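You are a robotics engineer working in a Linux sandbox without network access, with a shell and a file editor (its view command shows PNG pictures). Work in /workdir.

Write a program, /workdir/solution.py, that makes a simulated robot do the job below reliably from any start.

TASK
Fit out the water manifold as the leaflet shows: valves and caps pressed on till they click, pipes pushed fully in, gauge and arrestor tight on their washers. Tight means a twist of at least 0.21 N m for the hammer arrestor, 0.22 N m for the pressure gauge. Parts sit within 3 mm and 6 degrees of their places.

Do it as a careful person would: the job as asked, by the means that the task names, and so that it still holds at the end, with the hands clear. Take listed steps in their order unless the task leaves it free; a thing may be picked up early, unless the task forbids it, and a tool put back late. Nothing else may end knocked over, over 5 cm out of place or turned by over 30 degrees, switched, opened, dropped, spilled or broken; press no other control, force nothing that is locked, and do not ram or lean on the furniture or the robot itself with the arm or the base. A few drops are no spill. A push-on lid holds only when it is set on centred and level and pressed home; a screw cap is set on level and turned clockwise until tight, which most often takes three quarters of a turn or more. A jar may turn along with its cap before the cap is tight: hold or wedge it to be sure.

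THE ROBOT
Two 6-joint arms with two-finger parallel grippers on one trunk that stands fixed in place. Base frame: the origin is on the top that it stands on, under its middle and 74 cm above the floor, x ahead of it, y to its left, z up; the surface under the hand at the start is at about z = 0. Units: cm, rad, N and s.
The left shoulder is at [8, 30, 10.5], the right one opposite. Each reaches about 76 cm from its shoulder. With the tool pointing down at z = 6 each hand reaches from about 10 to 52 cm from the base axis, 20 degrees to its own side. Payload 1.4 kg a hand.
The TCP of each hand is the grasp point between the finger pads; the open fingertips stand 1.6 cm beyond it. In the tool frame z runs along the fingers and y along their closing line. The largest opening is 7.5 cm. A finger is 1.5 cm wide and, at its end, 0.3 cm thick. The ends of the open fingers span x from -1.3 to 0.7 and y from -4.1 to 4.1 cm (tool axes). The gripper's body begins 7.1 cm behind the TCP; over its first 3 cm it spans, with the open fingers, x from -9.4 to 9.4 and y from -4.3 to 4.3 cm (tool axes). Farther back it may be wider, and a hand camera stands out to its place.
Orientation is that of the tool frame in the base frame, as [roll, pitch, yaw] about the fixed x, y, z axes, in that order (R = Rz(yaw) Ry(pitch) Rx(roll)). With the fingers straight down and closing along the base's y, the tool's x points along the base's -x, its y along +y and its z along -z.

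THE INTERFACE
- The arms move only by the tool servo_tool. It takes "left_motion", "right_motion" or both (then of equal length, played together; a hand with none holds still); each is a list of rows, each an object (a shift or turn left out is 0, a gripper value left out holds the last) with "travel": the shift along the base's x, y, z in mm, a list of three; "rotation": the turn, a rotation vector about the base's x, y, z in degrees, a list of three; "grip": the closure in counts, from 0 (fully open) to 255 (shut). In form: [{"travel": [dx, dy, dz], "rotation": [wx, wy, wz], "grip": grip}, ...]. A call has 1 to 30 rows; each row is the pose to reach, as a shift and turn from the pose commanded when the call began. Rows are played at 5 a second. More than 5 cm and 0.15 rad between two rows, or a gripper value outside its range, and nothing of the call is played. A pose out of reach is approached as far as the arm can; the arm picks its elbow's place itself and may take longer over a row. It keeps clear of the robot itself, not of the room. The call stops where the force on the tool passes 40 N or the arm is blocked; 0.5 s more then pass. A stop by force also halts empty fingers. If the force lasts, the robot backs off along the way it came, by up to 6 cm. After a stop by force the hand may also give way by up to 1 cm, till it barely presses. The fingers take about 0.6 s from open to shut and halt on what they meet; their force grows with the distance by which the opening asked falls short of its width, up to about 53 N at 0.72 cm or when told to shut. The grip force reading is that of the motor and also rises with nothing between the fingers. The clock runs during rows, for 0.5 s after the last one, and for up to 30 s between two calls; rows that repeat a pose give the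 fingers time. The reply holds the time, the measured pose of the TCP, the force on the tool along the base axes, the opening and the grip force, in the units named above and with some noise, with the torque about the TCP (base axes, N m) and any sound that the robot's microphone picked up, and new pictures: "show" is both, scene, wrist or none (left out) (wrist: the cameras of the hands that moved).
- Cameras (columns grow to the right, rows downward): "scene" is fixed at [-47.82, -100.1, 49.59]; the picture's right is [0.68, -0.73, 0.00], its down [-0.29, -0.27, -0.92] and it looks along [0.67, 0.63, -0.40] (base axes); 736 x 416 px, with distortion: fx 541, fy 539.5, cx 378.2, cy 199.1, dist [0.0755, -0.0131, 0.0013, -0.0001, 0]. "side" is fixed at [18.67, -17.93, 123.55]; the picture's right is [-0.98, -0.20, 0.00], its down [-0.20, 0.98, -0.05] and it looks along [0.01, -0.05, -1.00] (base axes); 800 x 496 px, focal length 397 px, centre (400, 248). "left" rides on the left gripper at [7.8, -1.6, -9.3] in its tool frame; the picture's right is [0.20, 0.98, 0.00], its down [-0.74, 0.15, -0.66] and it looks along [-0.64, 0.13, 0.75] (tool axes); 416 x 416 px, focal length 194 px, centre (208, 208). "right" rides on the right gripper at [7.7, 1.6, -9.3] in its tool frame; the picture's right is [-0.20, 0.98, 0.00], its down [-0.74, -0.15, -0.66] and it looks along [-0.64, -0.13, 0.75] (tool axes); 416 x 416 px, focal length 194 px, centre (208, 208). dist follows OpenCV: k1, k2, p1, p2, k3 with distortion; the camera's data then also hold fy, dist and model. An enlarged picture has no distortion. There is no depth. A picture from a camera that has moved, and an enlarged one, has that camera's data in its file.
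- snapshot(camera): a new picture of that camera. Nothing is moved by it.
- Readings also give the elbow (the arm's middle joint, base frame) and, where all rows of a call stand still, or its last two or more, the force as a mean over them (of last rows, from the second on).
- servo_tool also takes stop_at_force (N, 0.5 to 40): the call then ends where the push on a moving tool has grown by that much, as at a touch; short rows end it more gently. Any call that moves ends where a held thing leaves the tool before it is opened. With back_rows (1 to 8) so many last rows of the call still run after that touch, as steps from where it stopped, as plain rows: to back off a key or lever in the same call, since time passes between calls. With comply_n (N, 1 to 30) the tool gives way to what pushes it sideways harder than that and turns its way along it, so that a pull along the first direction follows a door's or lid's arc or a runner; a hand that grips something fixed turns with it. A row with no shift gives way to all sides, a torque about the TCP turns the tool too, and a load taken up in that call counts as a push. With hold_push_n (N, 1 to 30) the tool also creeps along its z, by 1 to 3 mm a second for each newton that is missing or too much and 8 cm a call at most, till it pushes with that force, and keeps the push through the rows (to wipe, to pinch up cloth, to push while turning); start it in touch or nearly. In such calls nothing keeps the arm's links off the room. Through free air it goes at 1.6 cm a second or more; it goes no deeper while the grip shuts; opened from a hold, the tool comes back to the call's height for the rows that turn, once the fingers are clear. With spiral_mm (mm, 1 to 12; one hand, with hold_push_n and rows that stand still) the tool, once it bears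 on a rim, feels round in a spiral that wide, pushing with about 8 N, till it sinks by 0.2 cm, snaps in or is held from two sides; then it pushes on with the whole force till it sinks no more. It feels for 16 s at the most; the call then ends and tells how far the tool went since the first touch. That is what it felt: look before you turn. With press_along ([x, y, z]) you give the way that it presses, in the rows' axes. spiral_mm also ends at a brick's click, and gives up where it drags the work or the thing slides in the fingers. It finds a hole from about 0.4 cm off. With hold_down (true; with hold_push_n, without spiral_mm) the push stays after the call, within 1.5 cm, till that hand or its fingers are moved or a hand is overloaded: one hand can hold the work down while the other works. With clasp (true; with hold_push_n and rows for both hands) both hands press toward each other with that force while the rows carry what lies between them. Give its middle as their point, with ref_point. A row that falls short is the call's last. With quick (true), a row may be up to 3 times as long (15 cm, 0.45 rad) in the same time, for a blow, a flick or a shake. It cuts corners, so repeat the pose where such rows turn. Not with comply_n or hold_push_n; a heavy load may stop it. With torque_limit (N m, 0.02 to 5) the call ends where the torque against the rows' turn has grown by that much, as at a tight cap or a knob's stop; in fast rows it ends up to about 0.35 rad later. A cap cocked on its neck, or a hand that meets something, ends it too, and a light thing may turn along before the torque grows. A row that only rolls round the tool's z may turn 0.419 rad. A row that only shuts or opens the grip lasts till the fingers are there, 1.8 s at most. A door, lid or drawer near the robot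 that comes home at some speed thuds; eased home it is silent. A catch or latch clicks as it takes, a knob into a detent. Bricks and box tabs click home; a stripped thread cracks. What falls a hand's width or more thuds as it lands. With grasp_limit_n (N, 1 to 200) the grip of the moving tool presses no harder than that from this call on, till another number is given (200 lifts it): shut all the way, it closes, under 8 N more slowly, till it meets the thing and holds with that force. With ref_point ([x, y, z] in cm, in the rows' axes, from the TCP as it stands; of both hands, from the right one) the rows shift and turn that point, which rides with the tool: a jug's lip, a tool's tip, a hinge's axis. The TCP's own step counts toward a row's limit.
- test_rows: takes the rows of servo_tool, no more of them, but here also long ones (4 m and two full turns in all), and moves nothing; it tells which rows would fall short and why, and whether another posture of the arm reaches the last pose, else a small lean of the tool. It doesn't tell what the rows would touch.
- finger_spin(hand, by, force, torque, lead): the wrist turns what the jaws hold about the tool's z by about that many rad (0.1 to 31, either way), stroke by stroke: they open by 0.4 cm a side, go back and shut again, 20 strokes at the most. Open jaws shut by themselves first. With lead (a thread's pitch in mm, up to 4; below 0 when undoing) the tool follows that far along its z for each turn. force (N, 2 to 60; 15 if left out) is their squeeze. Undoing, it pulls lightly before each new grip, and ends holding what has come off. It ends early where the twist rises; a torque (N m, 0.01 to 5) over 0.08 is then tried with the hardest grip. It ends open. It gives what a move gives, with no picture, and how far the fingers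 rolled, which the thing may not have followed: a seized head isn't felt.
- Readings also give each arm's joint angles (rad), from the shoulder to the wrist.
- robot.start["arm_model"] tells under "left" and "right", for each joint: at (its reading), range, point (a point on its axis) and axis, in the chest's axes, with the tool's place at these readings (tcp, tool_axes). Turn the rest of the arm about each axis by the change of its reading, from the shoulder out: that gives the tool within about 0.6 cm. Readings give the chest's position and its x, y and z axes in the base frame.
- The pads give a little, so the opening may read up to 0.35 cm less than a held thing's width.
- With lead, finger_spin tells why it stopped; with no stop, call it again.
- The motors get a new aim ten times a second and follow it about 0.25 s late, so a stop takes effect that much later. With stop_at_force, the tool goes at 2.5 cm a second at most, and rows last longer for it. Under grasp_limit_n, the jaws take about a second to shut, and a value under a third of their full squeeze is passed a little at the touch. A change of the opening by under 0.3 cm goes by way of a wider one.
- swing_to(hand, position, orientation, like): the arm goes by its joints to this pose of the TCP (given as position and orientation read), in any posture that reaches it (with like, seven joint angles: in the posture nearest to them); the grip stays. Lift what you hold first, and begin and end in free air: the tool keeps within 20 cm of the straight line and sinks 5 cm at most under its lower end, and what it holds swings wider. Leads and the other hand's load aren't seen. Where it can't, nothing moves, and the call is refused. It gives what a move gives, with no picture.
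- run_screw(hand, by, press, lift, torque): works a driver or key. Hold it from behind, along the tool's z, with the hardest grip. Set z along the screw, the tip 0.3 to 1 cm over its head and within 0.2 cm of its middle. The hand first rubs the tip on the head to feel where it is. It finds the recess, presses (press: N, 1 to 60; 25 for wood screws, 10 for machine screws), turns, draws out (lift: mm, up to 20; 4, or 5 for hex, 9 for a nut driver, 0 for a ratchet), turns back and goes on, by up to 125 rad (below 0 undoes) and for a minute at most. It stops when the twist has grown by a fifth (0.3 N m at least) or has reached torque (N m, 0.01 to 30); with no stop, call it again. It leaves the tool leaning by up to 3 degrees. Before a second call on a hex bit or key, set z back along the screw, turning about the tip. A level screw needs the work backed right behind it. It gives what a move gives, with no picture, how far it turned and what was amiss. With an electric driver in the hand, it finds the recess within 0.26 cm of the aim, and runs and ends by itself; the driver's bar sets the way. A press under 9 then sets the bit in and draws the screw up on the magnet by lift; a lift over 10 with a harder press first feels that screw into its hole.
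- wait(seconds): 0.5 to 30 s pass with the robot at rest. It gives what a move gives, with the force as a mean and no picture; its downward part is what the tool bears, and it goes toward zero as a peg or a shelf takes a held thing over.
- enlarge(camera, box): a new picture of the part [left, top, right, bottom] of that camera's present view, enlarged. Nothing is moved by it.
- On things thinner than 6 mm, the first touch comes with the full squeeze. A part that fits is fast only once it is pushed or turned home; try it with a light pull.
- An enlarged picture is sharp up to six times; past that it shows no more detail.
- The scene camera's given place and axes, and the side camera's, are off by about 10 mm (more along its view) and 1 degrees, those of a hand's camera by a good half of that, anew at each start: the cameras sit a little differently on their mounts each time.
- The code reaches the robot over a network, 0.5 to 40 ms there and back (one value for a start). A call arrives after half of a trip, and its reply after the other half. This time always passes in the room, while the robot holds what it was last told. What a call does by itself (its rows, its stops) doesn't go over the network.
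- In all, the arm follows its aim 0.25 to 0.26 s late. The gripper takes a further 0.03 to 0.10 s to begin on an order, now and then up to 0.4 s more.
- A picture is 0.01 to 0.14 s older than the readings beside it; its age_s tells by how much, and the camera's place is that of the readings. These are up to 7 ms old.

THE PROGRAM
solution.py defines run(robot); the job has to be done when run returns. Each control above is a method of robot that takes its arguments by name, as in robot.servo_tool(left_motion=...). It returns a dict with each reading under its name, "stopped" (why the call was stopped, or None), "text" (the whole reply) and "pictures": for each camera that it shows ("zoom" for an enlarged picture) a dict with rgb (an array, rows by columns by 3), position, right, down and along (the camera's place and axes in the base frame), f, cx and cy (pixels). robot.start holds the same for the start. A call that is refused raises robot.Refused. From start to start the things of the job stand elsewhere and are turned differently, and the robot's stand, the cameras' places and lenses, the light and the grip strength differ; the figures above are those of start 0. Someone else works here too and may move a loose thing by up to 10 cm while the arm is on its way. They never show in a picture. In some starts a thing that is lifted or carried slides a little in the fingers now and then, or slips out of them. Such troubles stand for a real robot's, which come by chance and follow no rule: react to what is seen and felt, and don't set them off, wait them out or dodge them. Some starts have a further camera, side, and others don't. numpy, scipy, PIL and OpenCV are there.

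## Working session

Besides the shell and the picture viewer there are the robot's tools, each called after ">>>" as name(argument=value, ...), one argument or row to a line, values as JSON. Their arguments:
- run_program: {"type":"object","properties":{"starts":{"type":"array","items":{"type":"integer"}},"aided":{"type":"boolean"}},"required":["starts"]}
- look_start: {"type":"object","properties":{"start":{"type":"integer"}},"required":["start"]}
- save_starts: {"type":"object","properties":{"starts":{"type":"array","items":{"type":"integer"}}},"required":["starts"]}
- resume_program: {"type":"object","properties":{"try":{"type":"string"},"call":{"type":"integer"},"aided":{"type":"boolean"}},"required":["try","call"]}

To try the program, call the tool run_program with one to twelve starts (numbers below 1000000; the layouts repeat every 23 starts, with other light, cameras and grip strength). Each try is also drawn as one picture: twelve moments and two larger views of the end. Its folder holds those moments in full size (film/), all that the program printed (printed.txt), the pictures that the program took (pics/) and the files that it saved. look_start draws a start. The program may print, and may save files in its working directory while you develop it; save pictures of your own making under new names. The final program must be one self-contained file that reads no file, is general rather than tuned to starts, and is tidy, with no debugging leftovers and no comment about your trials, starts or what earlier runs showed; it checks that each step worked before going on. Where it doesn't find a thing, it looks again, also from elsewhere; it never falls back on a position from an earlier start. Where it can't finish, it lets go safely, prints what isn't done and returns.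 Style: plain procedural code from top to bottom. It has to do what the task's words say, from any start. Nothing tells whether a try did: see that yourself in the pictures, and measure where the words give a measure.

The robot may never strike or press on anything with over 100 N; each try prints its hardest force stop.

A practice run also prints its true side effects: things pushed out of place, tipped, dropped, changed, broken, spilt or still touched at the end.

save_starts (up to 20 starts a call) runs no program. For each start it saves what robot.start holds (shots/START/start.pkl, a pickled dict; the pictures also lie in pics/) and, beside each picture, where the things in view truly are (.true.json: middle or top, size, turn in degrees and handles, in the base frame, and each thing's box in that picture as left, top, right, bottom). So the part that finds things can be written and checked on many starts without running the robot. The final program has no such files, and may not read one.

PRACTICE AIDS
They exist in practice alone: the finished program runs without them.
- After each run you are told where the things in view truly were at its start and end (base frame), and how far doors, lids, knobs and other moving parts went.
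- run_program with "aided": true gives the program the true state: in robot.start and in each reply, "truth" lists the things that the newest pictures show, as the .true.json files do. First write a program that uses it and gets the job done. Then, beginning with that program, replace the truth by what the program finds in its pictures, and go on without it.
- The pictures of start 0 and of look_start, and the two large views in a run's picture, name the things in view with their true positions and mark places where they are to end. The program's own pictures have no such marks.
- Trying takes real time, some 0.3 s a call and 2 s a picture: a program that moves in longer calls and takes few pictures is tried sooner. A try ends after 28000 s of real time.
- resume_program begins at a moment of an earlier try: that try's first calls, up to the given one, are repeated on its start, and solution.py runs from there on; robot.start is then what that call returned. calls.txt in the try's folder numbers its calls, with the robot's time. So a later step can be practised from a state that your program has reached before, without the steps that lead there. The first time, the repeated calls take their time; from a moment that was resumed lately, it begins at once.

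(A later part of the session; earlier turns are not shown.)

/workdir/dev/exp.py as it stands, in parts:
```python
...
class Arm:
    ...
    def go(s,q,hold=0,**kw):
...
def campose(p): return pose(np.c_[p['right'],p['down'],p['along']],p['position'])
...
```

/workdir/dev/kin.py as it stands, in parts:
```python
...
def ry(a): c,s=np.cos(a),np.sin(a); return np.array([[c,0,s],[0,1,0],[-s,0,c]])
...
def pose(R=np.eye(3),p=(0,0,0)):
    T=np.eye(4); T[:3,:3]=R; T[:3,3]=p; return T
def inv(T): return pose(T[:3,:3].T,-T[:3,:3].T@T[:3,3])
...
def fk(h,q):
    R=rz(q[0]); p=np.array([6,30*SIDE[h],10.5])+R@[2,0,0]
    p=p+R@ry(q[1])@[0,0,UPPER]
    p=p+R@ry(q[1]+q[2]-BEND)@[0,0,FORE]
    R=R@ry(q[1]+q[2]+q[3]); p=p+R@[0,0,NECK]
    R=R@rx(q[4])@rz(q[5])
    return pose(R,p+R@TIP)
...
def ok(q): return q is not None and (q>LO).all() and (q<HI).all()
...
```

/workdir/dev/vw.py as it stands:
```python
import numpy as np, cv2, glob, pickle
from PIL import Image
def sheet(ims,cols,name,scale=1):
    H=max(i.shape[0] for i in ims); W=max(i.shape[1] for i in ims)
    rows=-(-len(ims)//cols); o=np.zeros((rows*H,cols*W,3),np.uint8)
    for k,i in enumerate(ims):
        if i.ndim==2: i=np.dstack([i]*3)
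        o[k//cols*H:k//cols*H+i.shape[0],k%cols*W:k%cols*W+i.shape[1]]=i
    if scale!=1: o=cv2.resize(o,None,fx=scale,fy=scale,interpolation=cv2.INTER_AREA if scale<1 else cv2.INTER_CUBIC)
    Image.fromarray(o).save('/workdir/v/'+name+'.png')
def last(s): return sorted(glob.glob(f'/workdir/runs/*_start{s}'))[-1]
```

View /workdir/v/a.png

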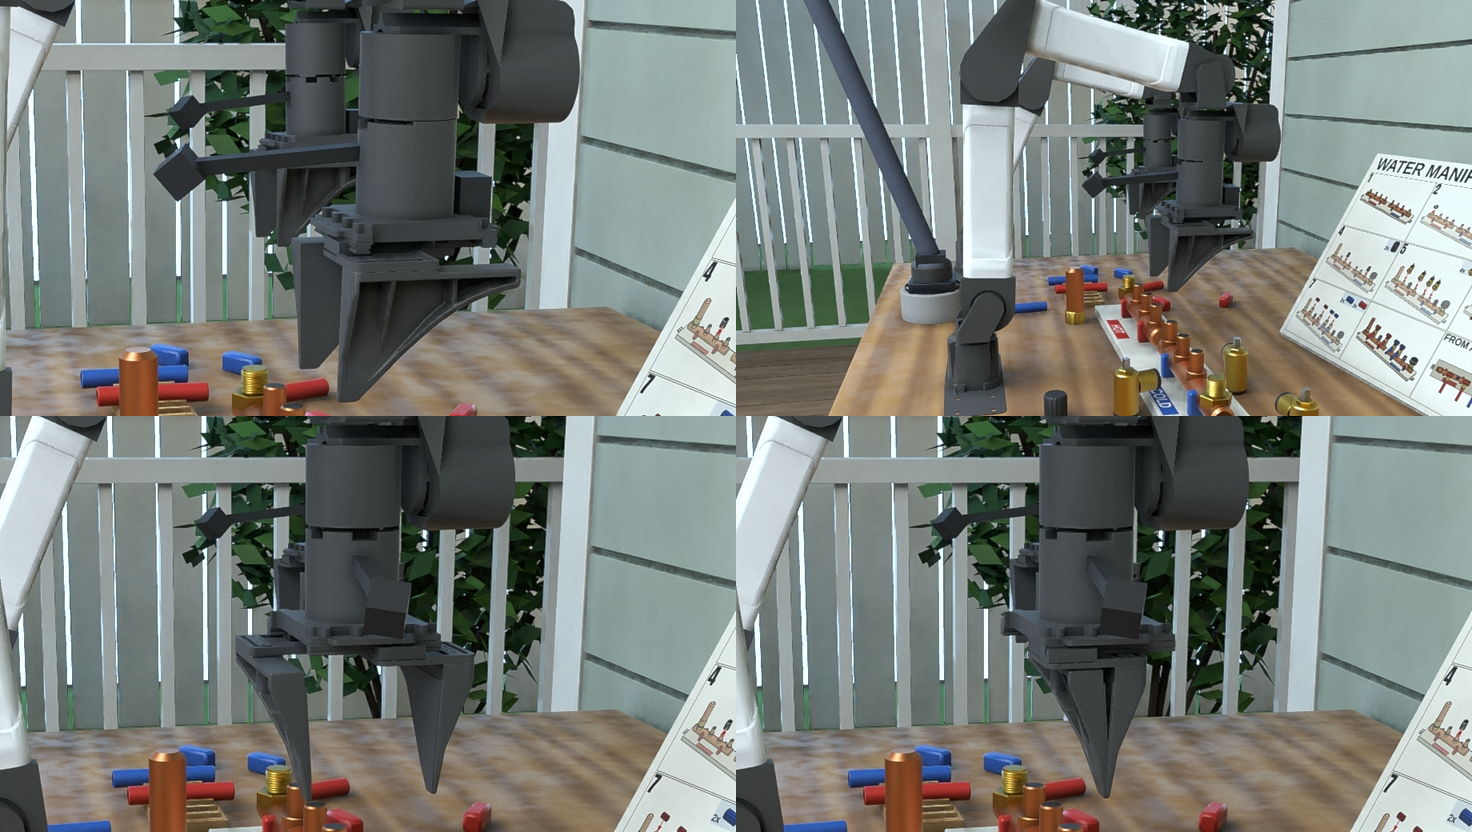

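View /workdir/v/b.png

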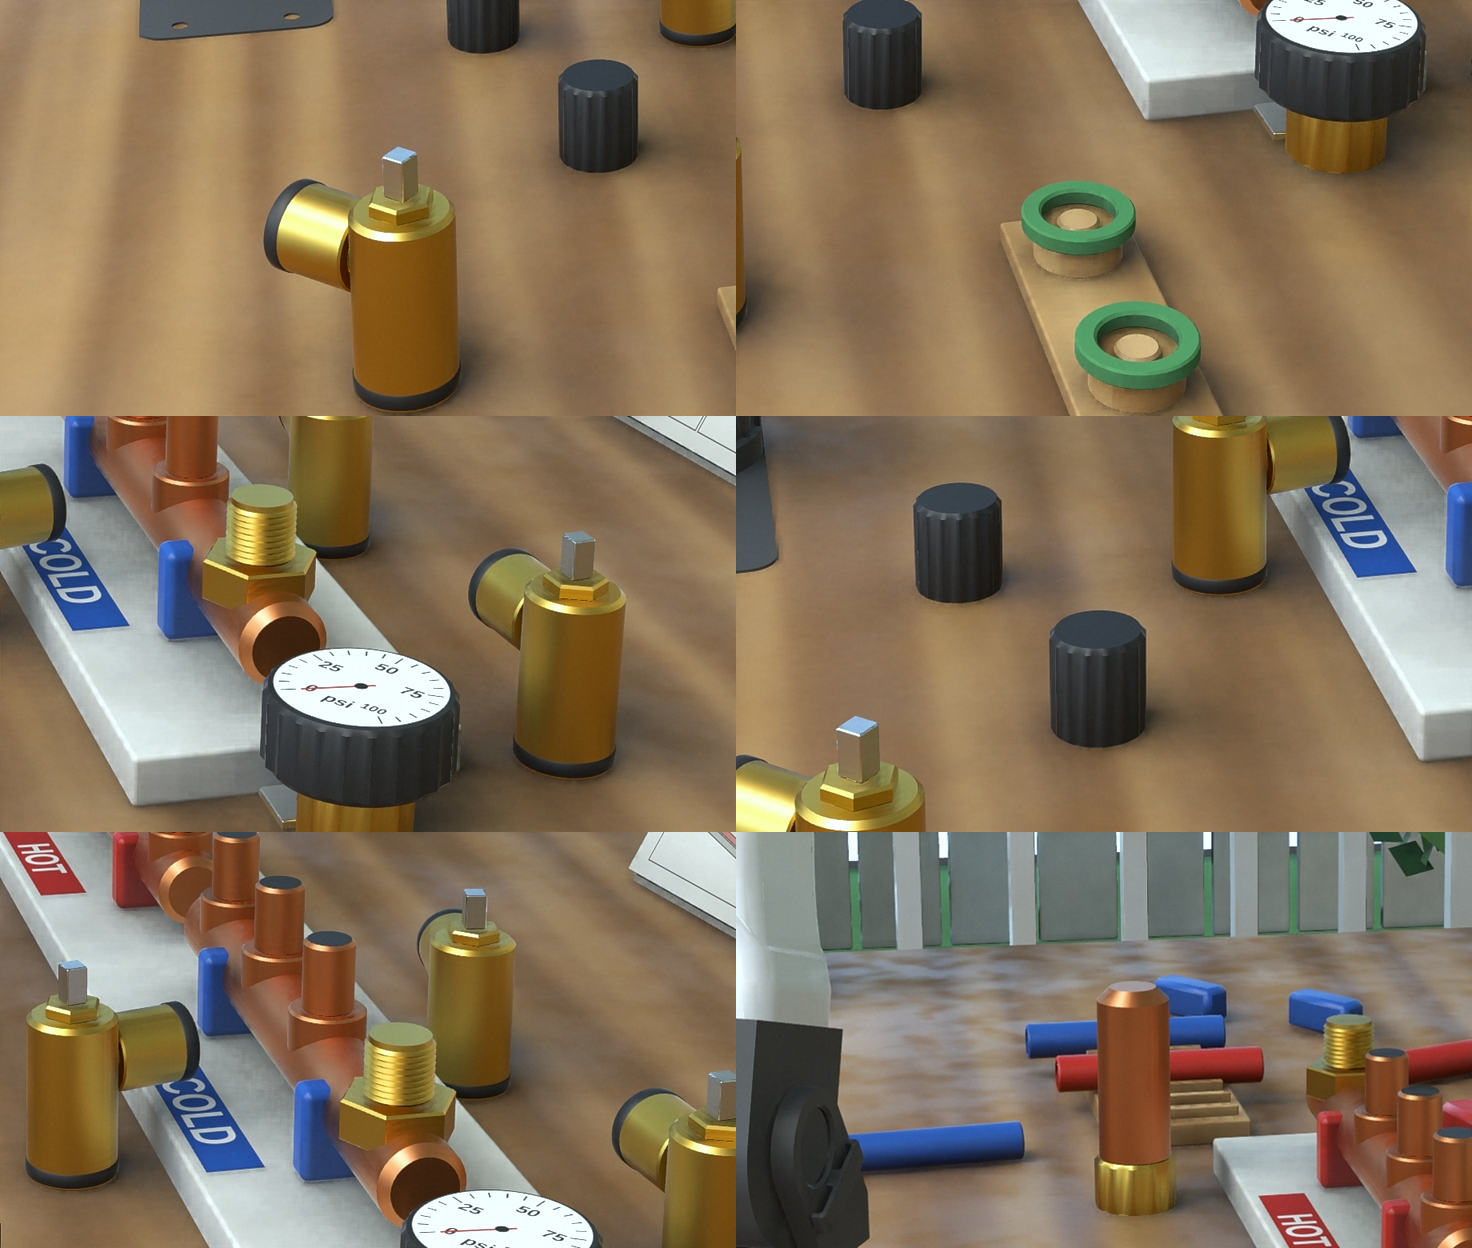

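View /workdir/v/c.png

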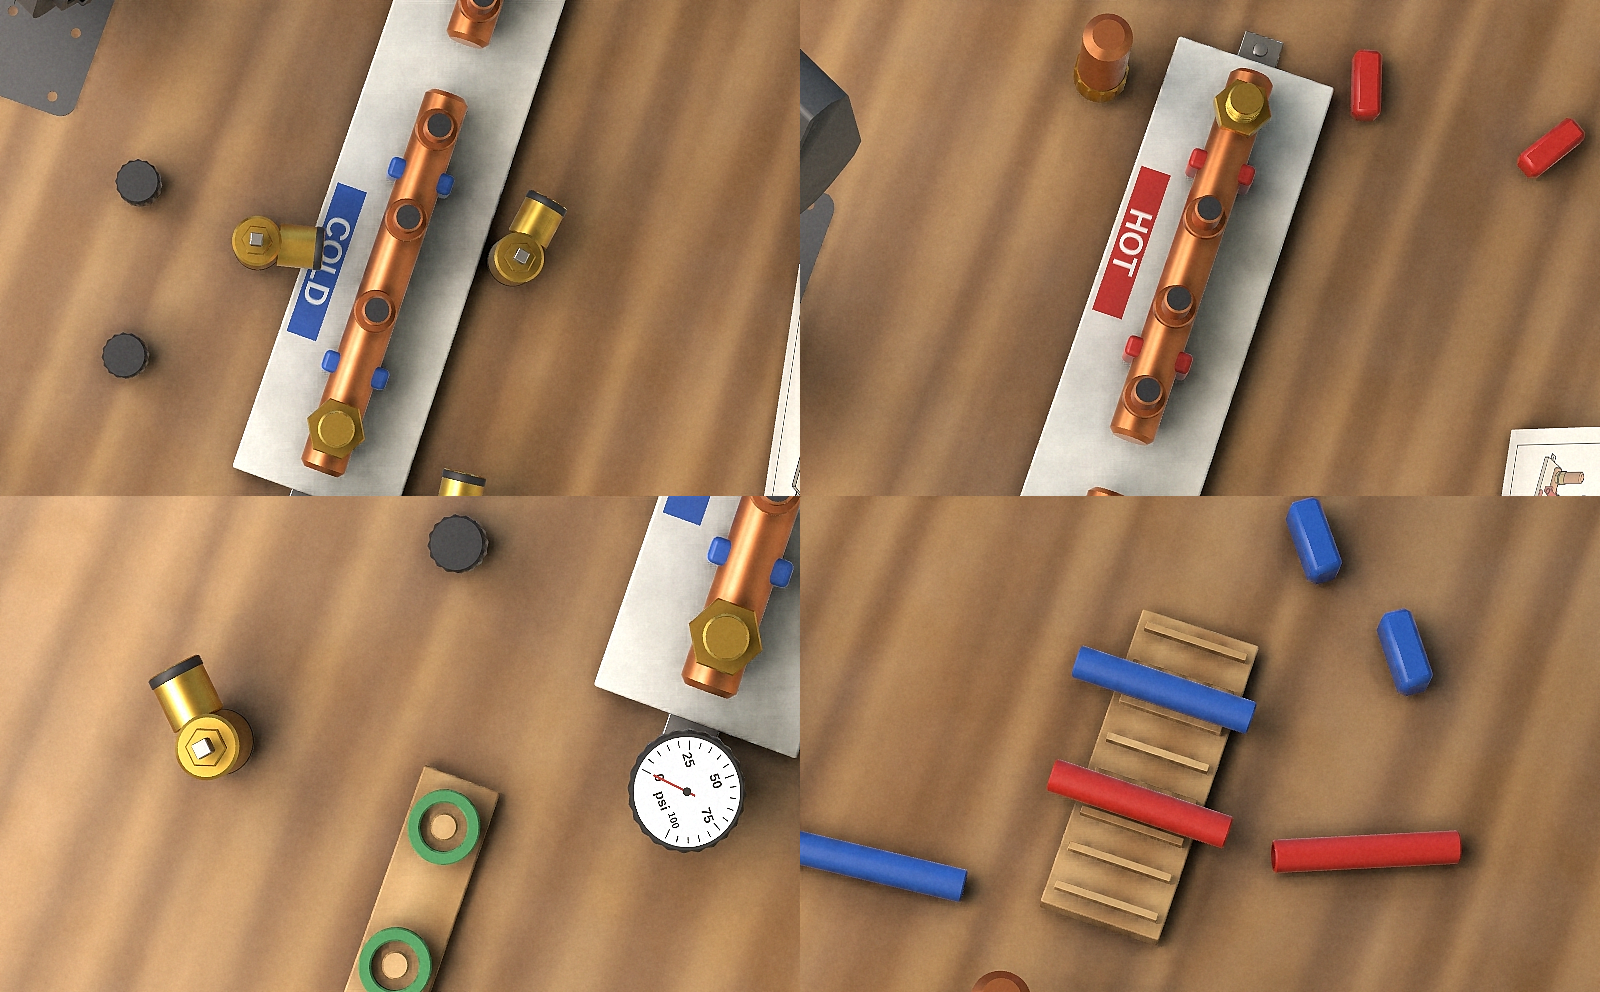

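```bash
cd /workdir; cat > dev/tri.py <<'E'
import sys; sys.path.insert(0,'/workdir/dev')
from vw import *; from kin import *
from scipy.optimize import least_squares
np.set_printoptions(precision=2,suppress=True,linewidth=150)
P=pickle.load(open('/workdir/runs/006_start2/out.pkl','rb'))
O={'vA':[('v',400,153),('t2',202,252)],'cB':[('v',598,74),('c',362,211),('t0',124,355),('t2',456,46)],'cA':[('c',222,81),('t0',137,181)],
'w1':[('w',343,205),('t2',443,330)],'w2':[('w',402,331),('t2',395,470)],'gauge':[('w',605,17),('ga',361,270),('t2',687,295)],
'vD':[('ga',578,120)],'vC':[('m',71,131),('t0',256,239)],'vE':[('m',474,60),('t0',521,257)],
'bossC':[('ga',263,82),('m',400,204),('t0',336,429),('t2',726,141)],'s6':[('m',328,108),('t0',377,310)],'s5':[('m',279,51),('t0',408,216)],'s4':[('m',235,0),('t0',439,124)],
'arr':[('ar',396,155),('t1',306,36)],'bossH':[('ar',612,186),('t1',444,100)],'s1':[('ar',650,221),('t1',409,209)],'s2':[('ar',684,259),('t1',379,299)],'s3':[('ar',720,301),('t1',348,390)],
'corner':[('ga',133,346),('t0',234,466),('t2',596,188)],'lab':[('ga',74,214),('t0',287,330),('m',203,339)],'lab2':[('ga',129,210),('t0',316,340)],'clip':[('ga',174,129),('t0',331,361),('m',311,252)],
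'h1':[('t1',566,84)],'h2':[('t1',752,147)],'h3':[('t3',607,157)],'tubeC':[('ga',285,230),('t0',324,473),('t2',709,197)]}
def valve(x,y,a): a=np.radians(a); return [x-1.2*np.sin(a),y+1.2*np.cos(a),6.8]
K={'vA':valve(9.4,-62.6,-133),'vD':valve(37.9,-54,-174),'vC':valve(23.6,-42.9,103),'vE':valve(36.9,-38,170),'cA':[14.7,-42.2,2.8],'cB':[17.4,-51.7,2.8],'w1':[21,-63.4,2],'w2':[21,-69.6,2],'h1':[36.5,-3.6,1.8],'h2':[47.8,-3.7,1.8],'h3':[34.3,17.6,1.8]}
U=[k for k in O if k not in K]
def cam(k,x):
    p=dict(P[k][0]); d=x[6:12] if k[0]=='t' else x[:6]
    R=rm(d[:3])@np.c_[p['right'],p['down'],p['along']]; p['right'],p['down'],p['along']=R.T; p['position']=p['position']+d[3:]; return p
def proj(p,X):
    c=(np.array(X)-p['position'])@np.c_[p['right'],p['down'],p['along']]; return c[:2]/c[2]*p['f']+[p['cx']-.5,p['cy']-.5]
def res(x):
    X=dict(K); X.update({k:x[12+3*i:15+3*i] for i,k in enumerate(U)})
    return np.r_[np.concatenate([proj(cam(c,x),X[k])-[u,v] for k in O for c,u,v in O[k]]),x[3:6]/1.5,x[9:12]/1.5]
s=least_squares(res,np.r_[np.zeros(12),[30,-30,5]*len(U)]); x=s.x
print(np.abs(s.fun).max(),s.fun.std(),x[:12])
X={k:x[12+3*i:15+3*i] for i,k in enumerate(U)}
c=(X['bossC']+X['bossH'])/2; u=X['bossH']-X['bossC']; yaw=np.arctan2(u[1],u[0])-np.pi/2; M=pose(rz(yaw),[c[0],c[1],0]); print(c,np.degrees(yaw))
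loc=lambda p:(p-M[:3,3])@M[:3,:3]
for k in U: print(k,X[k],loc(X[k]))
def back(k,u,v,z):
    p=cam(k,x); d=np.c_[p['right'],p['down'],p['along']]@[(u+.5-p['cx'])/p['f'],(v+.5-p['cy'])/p['f'],1]; return p['position']+d*(z-p['position'][2])/d[2]
for n,k,pts,z in [('labC','t0',[(338,183),(366,192),(316,340),(287,330)],1.5),('labH','t1',[(343,166),(371,175),(321,318),(292,309)],1.5),('plate','t1',[(379,37),(533,89)],1.5),('clipC','t0',[(396,168),(444,184),(331,361),(380,378)],4.2),('clipH','t1',[(398,158),(446,175),(333,346),(383,363)],4.2),('tube','t1',[(452,70),(331,441)],3.5),('tab','t1',[(446,30),(483,42)],.2),('rack','t3',[(343,113),(458,151),(359,445),(241,407)],1),('wrack','t2',[(424,271),(499,297)],.6)]:
    print(n,[(loc(back(k,*p,z)) if 'rack' not in n else back(k,*p,z))[:2] for p in pts])
pickle.dump(({k:cam(k,x) for k in P},M,K,X),open('/workdir/dev/fixed2.pkl','wb'))
# gripper outline
for k,axis,val,pts in [('g0',1,-4.0,[(340,398),(358,400),(343,260),(520,272),(520,285),(420,335),(320,210),(495,225),(360,215),(455,215),(360,30),(458,30),(578,60),(475,120),(570,120),(155,177),(183,143),(203,165),(178,200),(360,150),(490,175)]),('g1',0,0,[(300,385),(312,385),(425,377),(437,377),(238,222),(474,235),(462,300),(270,305),(275,205),(440,212)])]:
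    p=cam(k,x); T=rd(P[k][1],'right'); o=[]
    for u,v in pts:
        d=T[:3,:3].T@np.c_[p['right'],p['down'],p['along']]@[(u-p['cx'])/p['f'],(v-p['cy'])/p['f'],1]; a=(p['position']-T[:3,3])@T[:3,:3]; vv=val if v>200 else 0; o.append(((u,v),(a+d*(vv-a[axis])/d[axis]).round(1).tolist()))
    print(k,o)
E
python3 dev/tri.py
```

```text
2.544218312815474 0.8378992719987318 [ 0.   -0.01 -0.01 -0.88 -0.82  1.34  0.01  0.01 -0.    1.39 -0.75  0.11]
[ 29.99 -30.05   7.24] 0.10625552253496386
gauge [ 30.62 -58.27   4.4 ] [  0.58 -28.22   4.4 ]
bossC [ 30.03 -51.53   7.11] [  0.   -21.48   7.11]
s6 [ 30.   -44.71   7.55] [ -0.02 -14.66   7.55]
s5 [ 30.   -39.28   7.58] [-0.01 -9.22  7.58]
s4 [ 29.99 -33.85   7.62] [-0.01 -3.8   7.62]
arr [21.51 -8.04  8.86] [-8.44 22.03  8.86]
bossH [29.95 -8.57  7.36] [ 0.   21.48  7.36]
s1 [ 30.   -15.28   7.65] [ 0.04 14.77  7.65]
s2 [ 30.03 -20.68   7.64] [0.06 9.37 7.64]
s3 [ 30.01 -26.07   7.63] [0.03 3.98 7.63]
corner [ 25.27 -55.4    1.29] [ -4.77 -25.34   1.29]
lab [ 25.62 -47.24   1.51] [ -4.41 -17.18   1.51]
lab2 [ 27.41 -47.23   1.46] [ -2.61 -17.17   1.46]
clip [ 28.53 -48.1    4.39] [ -1.5  -18.05   4.39]
tubeC [ 30.08 -54.01   3.64] [  0.05 -23.96   3.64]
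labC [array([-4.38, -8.24]), array([-2.67, -8.2 ]), array([ -2.64, -17.16]), array([ -4.4 , -17.17])]
labH [array([-4.3 , 17.52]), array([-2.59, 17.54]), array([-2.65,  8.54]), array([-4.4 ,  8.49])]
plate [array([-4.76, 25.66]), array([ 4.76, 25.61])]
clipC [array([-1.48, -6.58]), array([ 1.41, -6.53]), array([ -1.45, -18.05]), array([  1.46, -18.03])]
clipH [array([-1.43, 18.3 ]), array([ 1.47, 18.25]), array([-1.49,  6.69]), array([1.47, 6.7 ])]
tube [array([-0.11, 24.52]), array([0.11, 1.64])]
tab [array([-1.16, 27.8 ]), array([ 1.15, 27.81])]
rack [array([21.4 , 15.83]), array([27.39, 15.79]), array([27.48, -0.29]), array([21.48, -0.35])]
wrack [array([ 19.22, -61.37]), array([ 22.78, -61.31])]
g0 [((340, 398), [0.4, -4.0, 1.2]), ((358, 400), [-0.7, -4.0, 1.3]), ((343, 260), [0.5, -4.0, -6.8]), ((520, 272), [-10.0, -4.0, -5.9]), ((520, 285), [-10.1, -4.0, -5.2]), ((420, 335), [-4.2, -4.0, -2.4]), ((320, 210), [1.9, -4.0, -9.6]), ((495, 225), [-8.4, -4.0, -8.7]), ((360, 215), [-0.4, -4.0, -9.3]), ((455, 215), [-5.9, -4.0, -9.3]), ((360, 30), [-1.2, 0.0, -19.2]), ((458, 30), [-7.0, 0.0, -19.2]), ((578, 60), [-14.4, 0.0, -17.6]), ((475, 120), [-8.3, 0.0, -14.2]), ((570, 120), [-14.2, 0.0, -14.2]), ((155, 177), [10.5, 0.0, -11.0]), ((183, 143), [8.9, 0.0, -12.9]), ((203, 165), [7.7, 0.0, -11.6]), ((178, 200), [9.1, 0.0, -9.7]), ((360, 150), [-1.4, 0.0, -12.4]), ((490, 175), [-9.4, 0.0, -11.0])]
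g1 [((300, 385), [0.0, 4.2, 1.6]), ((312, 385), [0.0, 3.4, 1.6]), ((425, 377), [0.0, -3.6, 1.4]), ((437, 377), [0.0, -4.3, 1.4]), ((238, 222), [0.0, 7.9, -8.3]), ((474, 235), [0.0, -6.3, -7.2]), ((462, 300), [0.0, -5.8, -3.3]), ((270, 305), [0.0, 6.0, -3.4]), ((275, 205), [0.0, 5.7, -9.3]), ((440, 212), [0.0, -4.2, -8.6])]
```

```bash
cd /workdir; cat > solution.py <<'E'
import sys
sys.path.insert(0,'/workdir/dev')
from exp import *
KEY=np.array([[0,4.2,1.6],[0,-4.2,1.6],[-9.5,7,-6],[-9.5,-7,-6],[1,7,-7],[1,-7,-7],[10.5,1.6,-10],[8,2.5,-8.5],[-4.4,0,-17]])
def run(robot):
    print(time.time())
    a=Arm(robot,'right'); D=[]; rng=np.random.default_rng(1)
    C=inv(a.T)@campose(robot.start['pictures']['right'])
    F=[]
    a.go(pose(ry(np.pi-0.5),[33,-30,22]))
    for g in (0,100,160,255,0):
        r=a.go(a.qc,grip=g,hold=3,show='wrist')
        F.append((r,robot.enlarge(camera='right',box=[110,130,300,320])['pictures']['zoom']))
    pts=np.array([[30,-30+y,6] for y in (-21.5,-14.7,-9.3,-3.9,3.9,9.3,14.7,21.5)])
    def safe(q):
        T=fk('right',q); K=KEY@T[:3,:3].T+T[:3,3]
        return K[:,2].min()>12 and K[:,0].max()<50 and K[-1,0]<47 and K[-1,2]>22 and np.hypot(K[:,0]-6,K[:,1]+30).min()>11 and K[:,1].max()<10 and np.hypot(K[:,0],K[:,1]).min()>14 and np.hypot(*K[-1,:2])>22
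    while len(D)<56:
        q=rng.uniform([-1.7,-.7,.8,0.3,-1,-2],[1,1,2.6,1.5,1,2])
        if len(D)%4==3: q=a.qc+rng.choice([-1,1],6)*0.03
        if not ok(q) or not safe(q): continue
        c=(np.c_[pts,np.ones(8)]@inv(fk('right',q)@C).T)[:,:3]; uv=c[:,:2]/c[:,2:]*194+208
        v=(c[:,2]>5)&(uv>25).all(1)&(uv[:,0]<390)&(uv[:,1]<220)&(np.linalg.norm(c,axis=1)<38)
        if v.sum()<(4 if len(D)%4<3 else 2) or not all(safe(a.qc+(q-a.qc)*t) for t in np.linspace(0,1,15)): continue
        r=a.go(q,hold=1,show='wrist')
        m=(uv[v].min(0)+uv[v].max(0))/2; h=int(np.clip(np.ptp(uv[v],axis=0).max()/2+25,60,110)); m=np.clip(m,h,416-h).astype(int)
        D.append((q,r,robot.enlarge(camera='right',box=[int(x) for x in (*(m-h),*(m+h))])['pictures']['zoom']))
    pickle.dump((D,F),open('out.pkl','wb')); print(time.time())
E
```

```text
(no output)
```

>>> run_program(
  starts=[1,2,3,4,7,8],
)

```text
start 1: the program ran to its end; ended at 172 s after 124 calls; force stops 0; side effects: none; picture: runs/007_start1/film.png
truly, at the start (base frame, cm): red tee handle middle [24.1, 20.0, 0.9], turned 167.0 degrees; red pipe middle [11.0, 3.4, 0.8], turned -111.0 degrees; red tee handle middle [39.1, -32.1, 0.9], turned -13.0 degrees; red pipe middle [13.5, -4.6, 0.8], turned -62.0 degrees; blue tee handle middle [40.1, 4.6, 0.9], turned -109.0 degrees; blue pipe middle [37.5, 13.9, 0.8], turned -126.0 degrees; blue tee handle middle [48.5, -4.6, 0.9], turned -71.0 degrees; blue pipe middle [18.4, -10.8, 0.8], turned -88.0 degrees; fiber washer middle [21.0, -63.4, 1.8], turned -90.0 degrees; fiber washer middle [20.9, -69.6, 1.8], turned -93.0 degrees; stop valve middle [29.8, -69.0, 3.4], turned 52.0 degrees; stop valve middle [43.2, -74.7, 3.4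], turned 124.0 degrees; stop valve middle [21.7, -39.2, 3.4], turned 119.0 degrees; stop valve middle [44.0, -42.8, 3.4], turned -152.0 degrees; blanking cap middle [45.2, -54.7, 1.4], turned 15.0 degrees; blanking cap middle [39.8, -20.7, 1.4], turned 153.0 degrees
truly, at the end (base frame, cm): red tee handle middle [24.1, 20.0, 0.9], turned 167.0 degrees; red pipe middle [11.0, 3.4, 0.8], turned -111.0 degrees; red tee handle middle [39.1, -32.1, 0.9], turned -13.0 degrees; red pipe middle [13.5, -4.6, 0.8], turned -62.0 degrees; blue tee handle middle [40.1, 4.6, 0.9], turned -109.0 degrees; blue pipe middle [37.5, 13.9, 0.8], turned -126.0 degrees; blue tee handle middle [48.5, -4.6, 0.9], turned -71.0 degrees; blue pipe middle [18.4, -10.8, 0.8], turned -88.0 degrees; fiber washer middle [21.0, -63.4, 1.8], turned -90.0 degrees; fiber washer middle [20.9, -69.6, 1.8], turned -93.0 degrees; stop valve middle [29.8, -69.0, 3.4], turned 52.0 degrees; stop valve middle [43.2, -74.7, 3.4], turned 124.0 degrees; stop valve middle [21.7, -39.2, 3.4], turned 119.0 degrees; stop valve middle [44.0, -42.8, 3.4], turned -152.0 degrees; blanking cap middle [45.2, -54.7, 1.4], turned 15.0 degrees; blanking cap middle [39.8, -20.7, 1.4], turned 153.0 degrees
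1797975481.028523
1797975752.7010827

start 2: the program ran to its end; ended at 171 s after 124 calls; force stops 0; side effects: none; picture: runs/007_start2/film.png
truly, at the start (base frame, cm): red tee handle middle [36.5, -3.6, 0.9], turned -74.0 degrees; red pipe middle [35.6, 7.2, 0.8], turned -68.0 degrees; red tee handle middle [47.8, -3.7, 0.9], turned -123.0 degrees; red pipe middle [24.5, 5.5, 1.8], turned -90.0 degrees; blue tee handle middle [28.4, 21.7, 0.9], turned -54.0 degrees; blue pipe middle [23.8, 11.5, 1.8], turned -90.0 degrees; blue tee handle middle [34.3, 17.6, 0.9], turned 125.0 degrees; blue pipe middle [13.3, -1.4, 0.8], turned -85.0 degrees; fiber washer middle [21.0, -63.4, 1.8], turned -90.0 degrees; fiber washer middle [21.0, -69.6, 1.8], turned -90.0 degrees; stop valve middle [36.9, -38.0, 3.4], turned 170.0 degrees; stop valve middle [9.4, -62.6, 3.4], turned -133.0 degrees; stop valve middle [23.6, -42.9, 3.4], turned 103.0 degrees; stop valve middle [37.9, -54.0, 3.4], turned -174.0 degrees; blanking cap middle [14.7, -42.2, 1.4], turned 120.0 degrees; blanking cap middle [17.4, -51.7, 1.4], turned -101.0 degrees
truly, at the end (base frame, cm): red tee handle middle [36.5, -3.6, 0.9], turned -74.0 degrees; red pipe middle [35.6, 7.2, 0.8], turned -68.0 degrees; red tee handle middle [47.8, -3.7, 0.9], turned -123.0 degrees; red pipe middle [24.5, 5.5, 1.8], turned -90.0 degrees; blue tee handle middle [28.4, 21.7, 0.9], turned -54.0 degrees; blue pipe middle [23.8, 11.5, 1.8], turned -90.0 degrees; blue tee handle middle [34.3, 17.6, 0.9], turned 125.0 degrees; blue pipe middle [13.3, -1.4, 0.8], turned -85.0 degrees; fiber washer middle [21.0, -63.4, 1.8], turned -90.0 degrees; fiber washer middle [21.0, -69.6,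 1.8], turned -90.0 degrees; stop valve middle [36.9, -38.0, 3.4], turned 170.0 degrees; stop valve middle [9.4, -62.6, 3.4], turned -133.0 degrees; stop valve middle [23.6, -42.9, 3.4], turned 103.0 degrees; stop valve middle [37.9, -54.0, 3.4], turned -174.0 degrees; blanking cap middle [14.7, -42.2, 1.4], turned 120.0 degrees; blanking cap middle [17.4, -51.7, 1.4], turned -101.0 degrees
1797975439.9038785
1797975720.757786

start 3: the program ran to its end; ended at 168 s after 124 calls; force stops 0; side effects: none; picture: runs/007_start3/film.png
truly, at the start (base frame, cm): red tee handle middle [37.7, -14.8, 0.9], turned 174.0 degrees; red pipe middle [32.5, 18.3, 0.8], turned -92.0 degrees; red tee handle middle [50.1, -30.1, 0.9], turned 39.0 degrees; red pipe middle [24.5, 5.5, 1.8], turned -90.0 degrees; blue tee handle middle [16.2, -20.1, 0.9], turned -95.0 degrees; blue pipe middle [35.1, 4.1, 0.8], turned -91.0 degrees; blue tee handle middle [22.9, -23.3, 0.9], turned -157.0 degrees; blue pipe middle [25.7, -3.0, 0.8], turned 102.0 degrees; fiber washer middle [21.0, -63.6, 1.8], turned -93.0 degrees; fiber washer middle [20.7, -69.5, 1.8], turned -93.0 degrees; stop valve middle [31.5, -60.8, 3.4], turned 168.0 degrees; stop valve middle [22.0, -46.2, 3.4], turned 122.0 degrees; stop valve middle [14.8, -64.4, 3.4], turned 30.0 degrees; stop valve middle [37.9, -71.5, 3.4], turned -138.0 degrees; blanking cap middle [37.4, -36.1, 1.4], turned -149.0 degrees; blanking cap middle [49.6, -59.6, 1.4], turned -123.0 degrees
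truly, at the end (base frame, cm): red tee handle middle [37.7, -14.8, 0.9], turned 174.0 degrees; red pipe middle [32.5, 18.3, 0.8], turned -92.0 degrees; red tee handle middle [50.1, -30.1, 0.9], turned 39.0 degrees; red pipe middle [24.5, 5.5, 1.8], turned -90.0 degrees; blue tee handle middle [16.2, -20.1, 0.9], turned -95.0 degrees; blue pipe middle [35.1, 4.1, 0.8], turned -91.0 degrees; blue tee handle middle [22.9, -23.3, 0.9], turned -157.0 degrees; blue pipe middle [25.7, -3.0, 0.8], turned 102.0 degrees; fiber washer middle [21.0, -63.6, 1.8], turned -93.0 degrees; fiber washer middle [20.7, -69.5, 1.8], turned -93.0 degrees; stop valve middle [31.5, -60.8, 3.4], turned 168.0 degrees; stop valve middle [22.0, -46.2, 3.4], turned 122.0 degrees; stop valve middle [14.8, -64.4, 3.4], turned 30.0 degrees; stop valve middle [37.9, -71.5, 3.4], turned -138.0 degrees; blanking cap middle [37.4, -36.1, 1.4], turned -149.0 degrees; blanking cap middle [49.6, -59.6, 1.4], turned -123.0 degrees
1797975479.450985
1797975738.05159

start 4: the program ran to its end; ended at 167 s after 124 calls; force stops 0; side effects: none; picture: runs/007_start4/film.png
truly, at the start (base frame, cm): red tee handle middle [33.3, 23.2, 0.9], turned 168.0 degrees; red pipe middle [11.7, 10.8, 0.8], turned -84.0 degrees; red tee handle middle [40.2, -24.4, 0.9], turned 71.0 degrees; red pipe middle [12.9, 5.0, 0.8], turned -82.0 degrees; blue tee handle middle [16.0, -13.3, 0.9], turned -77.0 degrees; blue pipe middle [34.4, 10.9, 0.8], turned -109.0 degrees; blue tee handle middle [6.0, -14.5, 0.9], turned 95.0 degrees; blue pipe middle [19.3, -5.1, 0.8], turned -102.0 degrees; fiber washer middle [21.0, -63.4, 1.8], turned -90.0 degrees; fiber washer middle [21.0, -69.6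, 1.8], turned -90.0 degrees; stop valve middle [54.9, -61.3, 3.4], turned -147.0 degrees; stop valve middle [3.1, -62.7, 3.4], turned 136.0 degrees; stop valve middle [23.4, -42.2, 3.4], turned 48.0 degrees; stop valve middle [38.3, -77.7, 3.4], turned 42.0 degrees; blanking cap middle [18.7, -24.9, 1.4], turned -82.0 degrees; blanking cap middle [0.5, -47.8, 1.4], turned -81.0 degrees
truly, at the end (base frame, cm): red tee handle middle [33.3, 23.2, 0.9], turned 168.0 degrees; red pipe middle [11.7, 10.8, 0.8], turned -84.0 degrees; red tee handle middle [40.2, -24.4, 0.9], turned 71.0 degrees; red pipe middle [12.9, 5.0, 0.8], turned -82.0 degrees; blue tee handle middle [16.0, -13.3, 0.9], turned -77.0 degrees; blue pipe middle [34.4, 10.9, 0.8], turned -109.0 degrees; blue tee handle middle [6.0, -14.5, 0.9], turned 95.0 degrees; blue pipe middle [19.3, -5.1, 0.8], turned -102.0 degrees; fiber washer middle [21.0, -63.4, 1.8], turned -90.0 degrees; fiber washer middle [21.0, -69.6, 1.8], turned -90.0 degrees; stop valve middle [54.9, -61.3, 3.4], turned -147.0 degrees; stop valve middle [3.1, -62.7, 3.4], turned 136.0 degrees; stop valve middle [23.4, -42.2, 3.4], turned 48.0 degrees; stop valve middle [38.3, -77.7, 3.4], turned 42.0 degrees; blanking cap middle [18.7, -24.9, 1.4], turned -82.0 degrees; blanking cap middle [0.5, -47.8, 1.4], turned -81.0 degrees
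1797975441.2367299
1797975722.6764522

start 7: the program ran to its end; ended at 171 s after 124 calls; force stops 0; side effects: none; picture: runs/007_start7/film.png
truly, at the start (base frame, cm): red tee handle middle [44.8, 12.5, 0.9], turned 125.0 degrees; red pipe middle [12.7, 11.0, 0.8], turned -94.0 degrees; red tee handle middle [11.4, 16.6, 0.9], turned 64.0 degrees; red pipe middle [12.4, -7.5, 0.8], turned -56.0 degrees; blue tee handle middle [41.5, 21.4, 0.9], turned -24.0 degrees; blue pipe middle [24.5, 9.5, 1.8], turned -90.0 degrees; blue tee handle middle [47.3, 6.1, 0.9], turned -172.0 degrees; blue pipe middle [14.1, 1.6, 0.8], turned -66.0 degrees; fiber washer middle [20.9, -63.7, 1.8], turned -95.0 degrees; fiber washer middle [20.9, -69.7, 1.8], turned -87.0 degrees; stop valve middle [49.3, -73.9, 3.4], turned 104.0 degrees; stop valve middle [43.6, -44.9, 3.4], turned 83.0 degrees; stop valve middle [37.1, -70.9, 3.4], turned -116.0 degrees; stop valve middle [32.8, -56.5, 3.4], turned 174.0 degrees; blanking cap middle [20.5, -17.2, 1.4], turned -164.0 degrees; blanking cap middle [39.5, -49.9, 1.4], turned 150.0 degrees
truly, at the end (base frame, cm): red tee handle middle [44.8, 12.5, 0.9], turned 125.0 degrees; red pipe middle [12.7, 11.0, 0.8], turned -94.0 degrees; red tee handle middle [11.4, 16.6, 0.9], turned 64.0 degrees; red pipe middle [12.4, -7.5, 0.8], turned -56.0 degrees; blue tee handle middle [41.5, 21.4, 0.9], turned -24.0 degrees; blue pipe middle [24.5, 9.5, 1.8], turned -90.0 degrees; blue tee handle middle [47.3, 6.1, 0.9], turned -172.0 degrees; blue pipe middle [14.1, 1.6, 0.8], turned -66.0 degrees; fiber washer middle [20.9, -63.7, 1.8], turned -95.0 degrees; fiber washer middle [20.9, -69.7, 1.8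], turned -87.0 degrees; stop valve middle [49.3, -73.9, 3.4], turned 104.0 degrees; stop valve middle [43.6, -44.9, 3.4], turned 83.0 degrees; stop valve middle [37.1, -70.9, 3.4], turned -116.0 degrees; stop valve middle [32.8, -56.5, 3.4], turned 174.0 degrees; blanking cap middle [20.5, -17.2, 1.4], turned -164.0 degrees; blanking cap middle [39.5, -49.9, 1.4], turned 150.0 degrees
1797975440.1601956
1797975719.8986309

start 8: the program ran to its end; ended at 169 s after 124 calls; force stops 0; side effects: none; picture: runs/007_start8/film.png
truly, at the start (base frame, cm): red tee handle middle [42.7, 16.8, 0.9], turned 129.0 degrees; red pipe middle [12.1, 3.0, 0.8], turned -125.0 degrees; red tee handle middle [32.3, -0.2, 0.9], turned -101.0 degrees; red pipe middle [16.7, -6.3, 0.8], turned -67.0 degrees; blue tee handle middle [46.4, -20.2, 0.9], turned 54.0 degrees; blue pipe middle [23.8, 5.5, 1.8], turned -88.0 degrees; blue tee handle middle [25.3, 27.5, 0.9], turned 156.0 degrees; blue pipe middle [24.5, 1.5, 1.8], turned -90.0 degrees; fiber washer middle [21.0, -63.4, 1.8], turned -90.0 degrees; fiber washer middle [21.0, -69.6, 1.8], turned -90.0 degrees; stop valve middle [30.6, -57.2, 3.4], turned -103.0 degrees; stop valve middle [30.4, -75.3, 3.4], turned 79.0 degrees; stop valve middle [39.7, -52.7, 3.4], turned 61.0 degrees; stop valve middle [2.6, -59.7, 3.4], turned 102.0 degrees; blanking cap middle [22.4, -56.7, 1.4], turned -166.0 degrees; blanking cap middle [36.5, -36.4, 1.4], turned 158.0 degrees
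truly, at the end (base frame, cm): red tee handle middle [42.7, 16.8, 0.9], turned 129.0 degrees; red pipe middle [12.1, 3.0, 0.8], turned -125.0 degrees; red tee handle middle [32.3, -0.2, 0.9], turned -101.0 degrees; red pipe middle [16.7, -6.3, 0.8], turned -67.0 degrees; blue tee handle middle [46.4, -20.2, 0.9], turned 54.0 degrees; blue pipe middle [23.8, 5.5, 1.8], turned -88.0 degrees; blue tee handle middle [25.3, 27.5, 0.9], turned 156.0 degrees; blue pipe middle [24.5, 1.5, 1.8], turned -90.0 degrees; fiber washer middle [21.0, -63.4, 1.8], turned -90.0 degrees; fiber washer middle [21.0, -69.6, 1.8], turned -90.0 degrees; stop valve middle [30.6, -57.2, 3.4], turned -103.0 degrees; stop valve middle [30.4, -75.3, 3.4], turned 79.0 degrees; stop valve middle [39.7, -52.7, 3.4], turned 61.0 degrees; stop valve middle [2.6, -59.7, 3.4], turned 102.0 degrees; blanking cap middle [22.4, -56.7, 1.4], turned -166.0 degrees; blanking cap middle [36.5, -36.4, 1.4], turned 158.0 degrees
1797975439.6648958
1797975710.6484315
```

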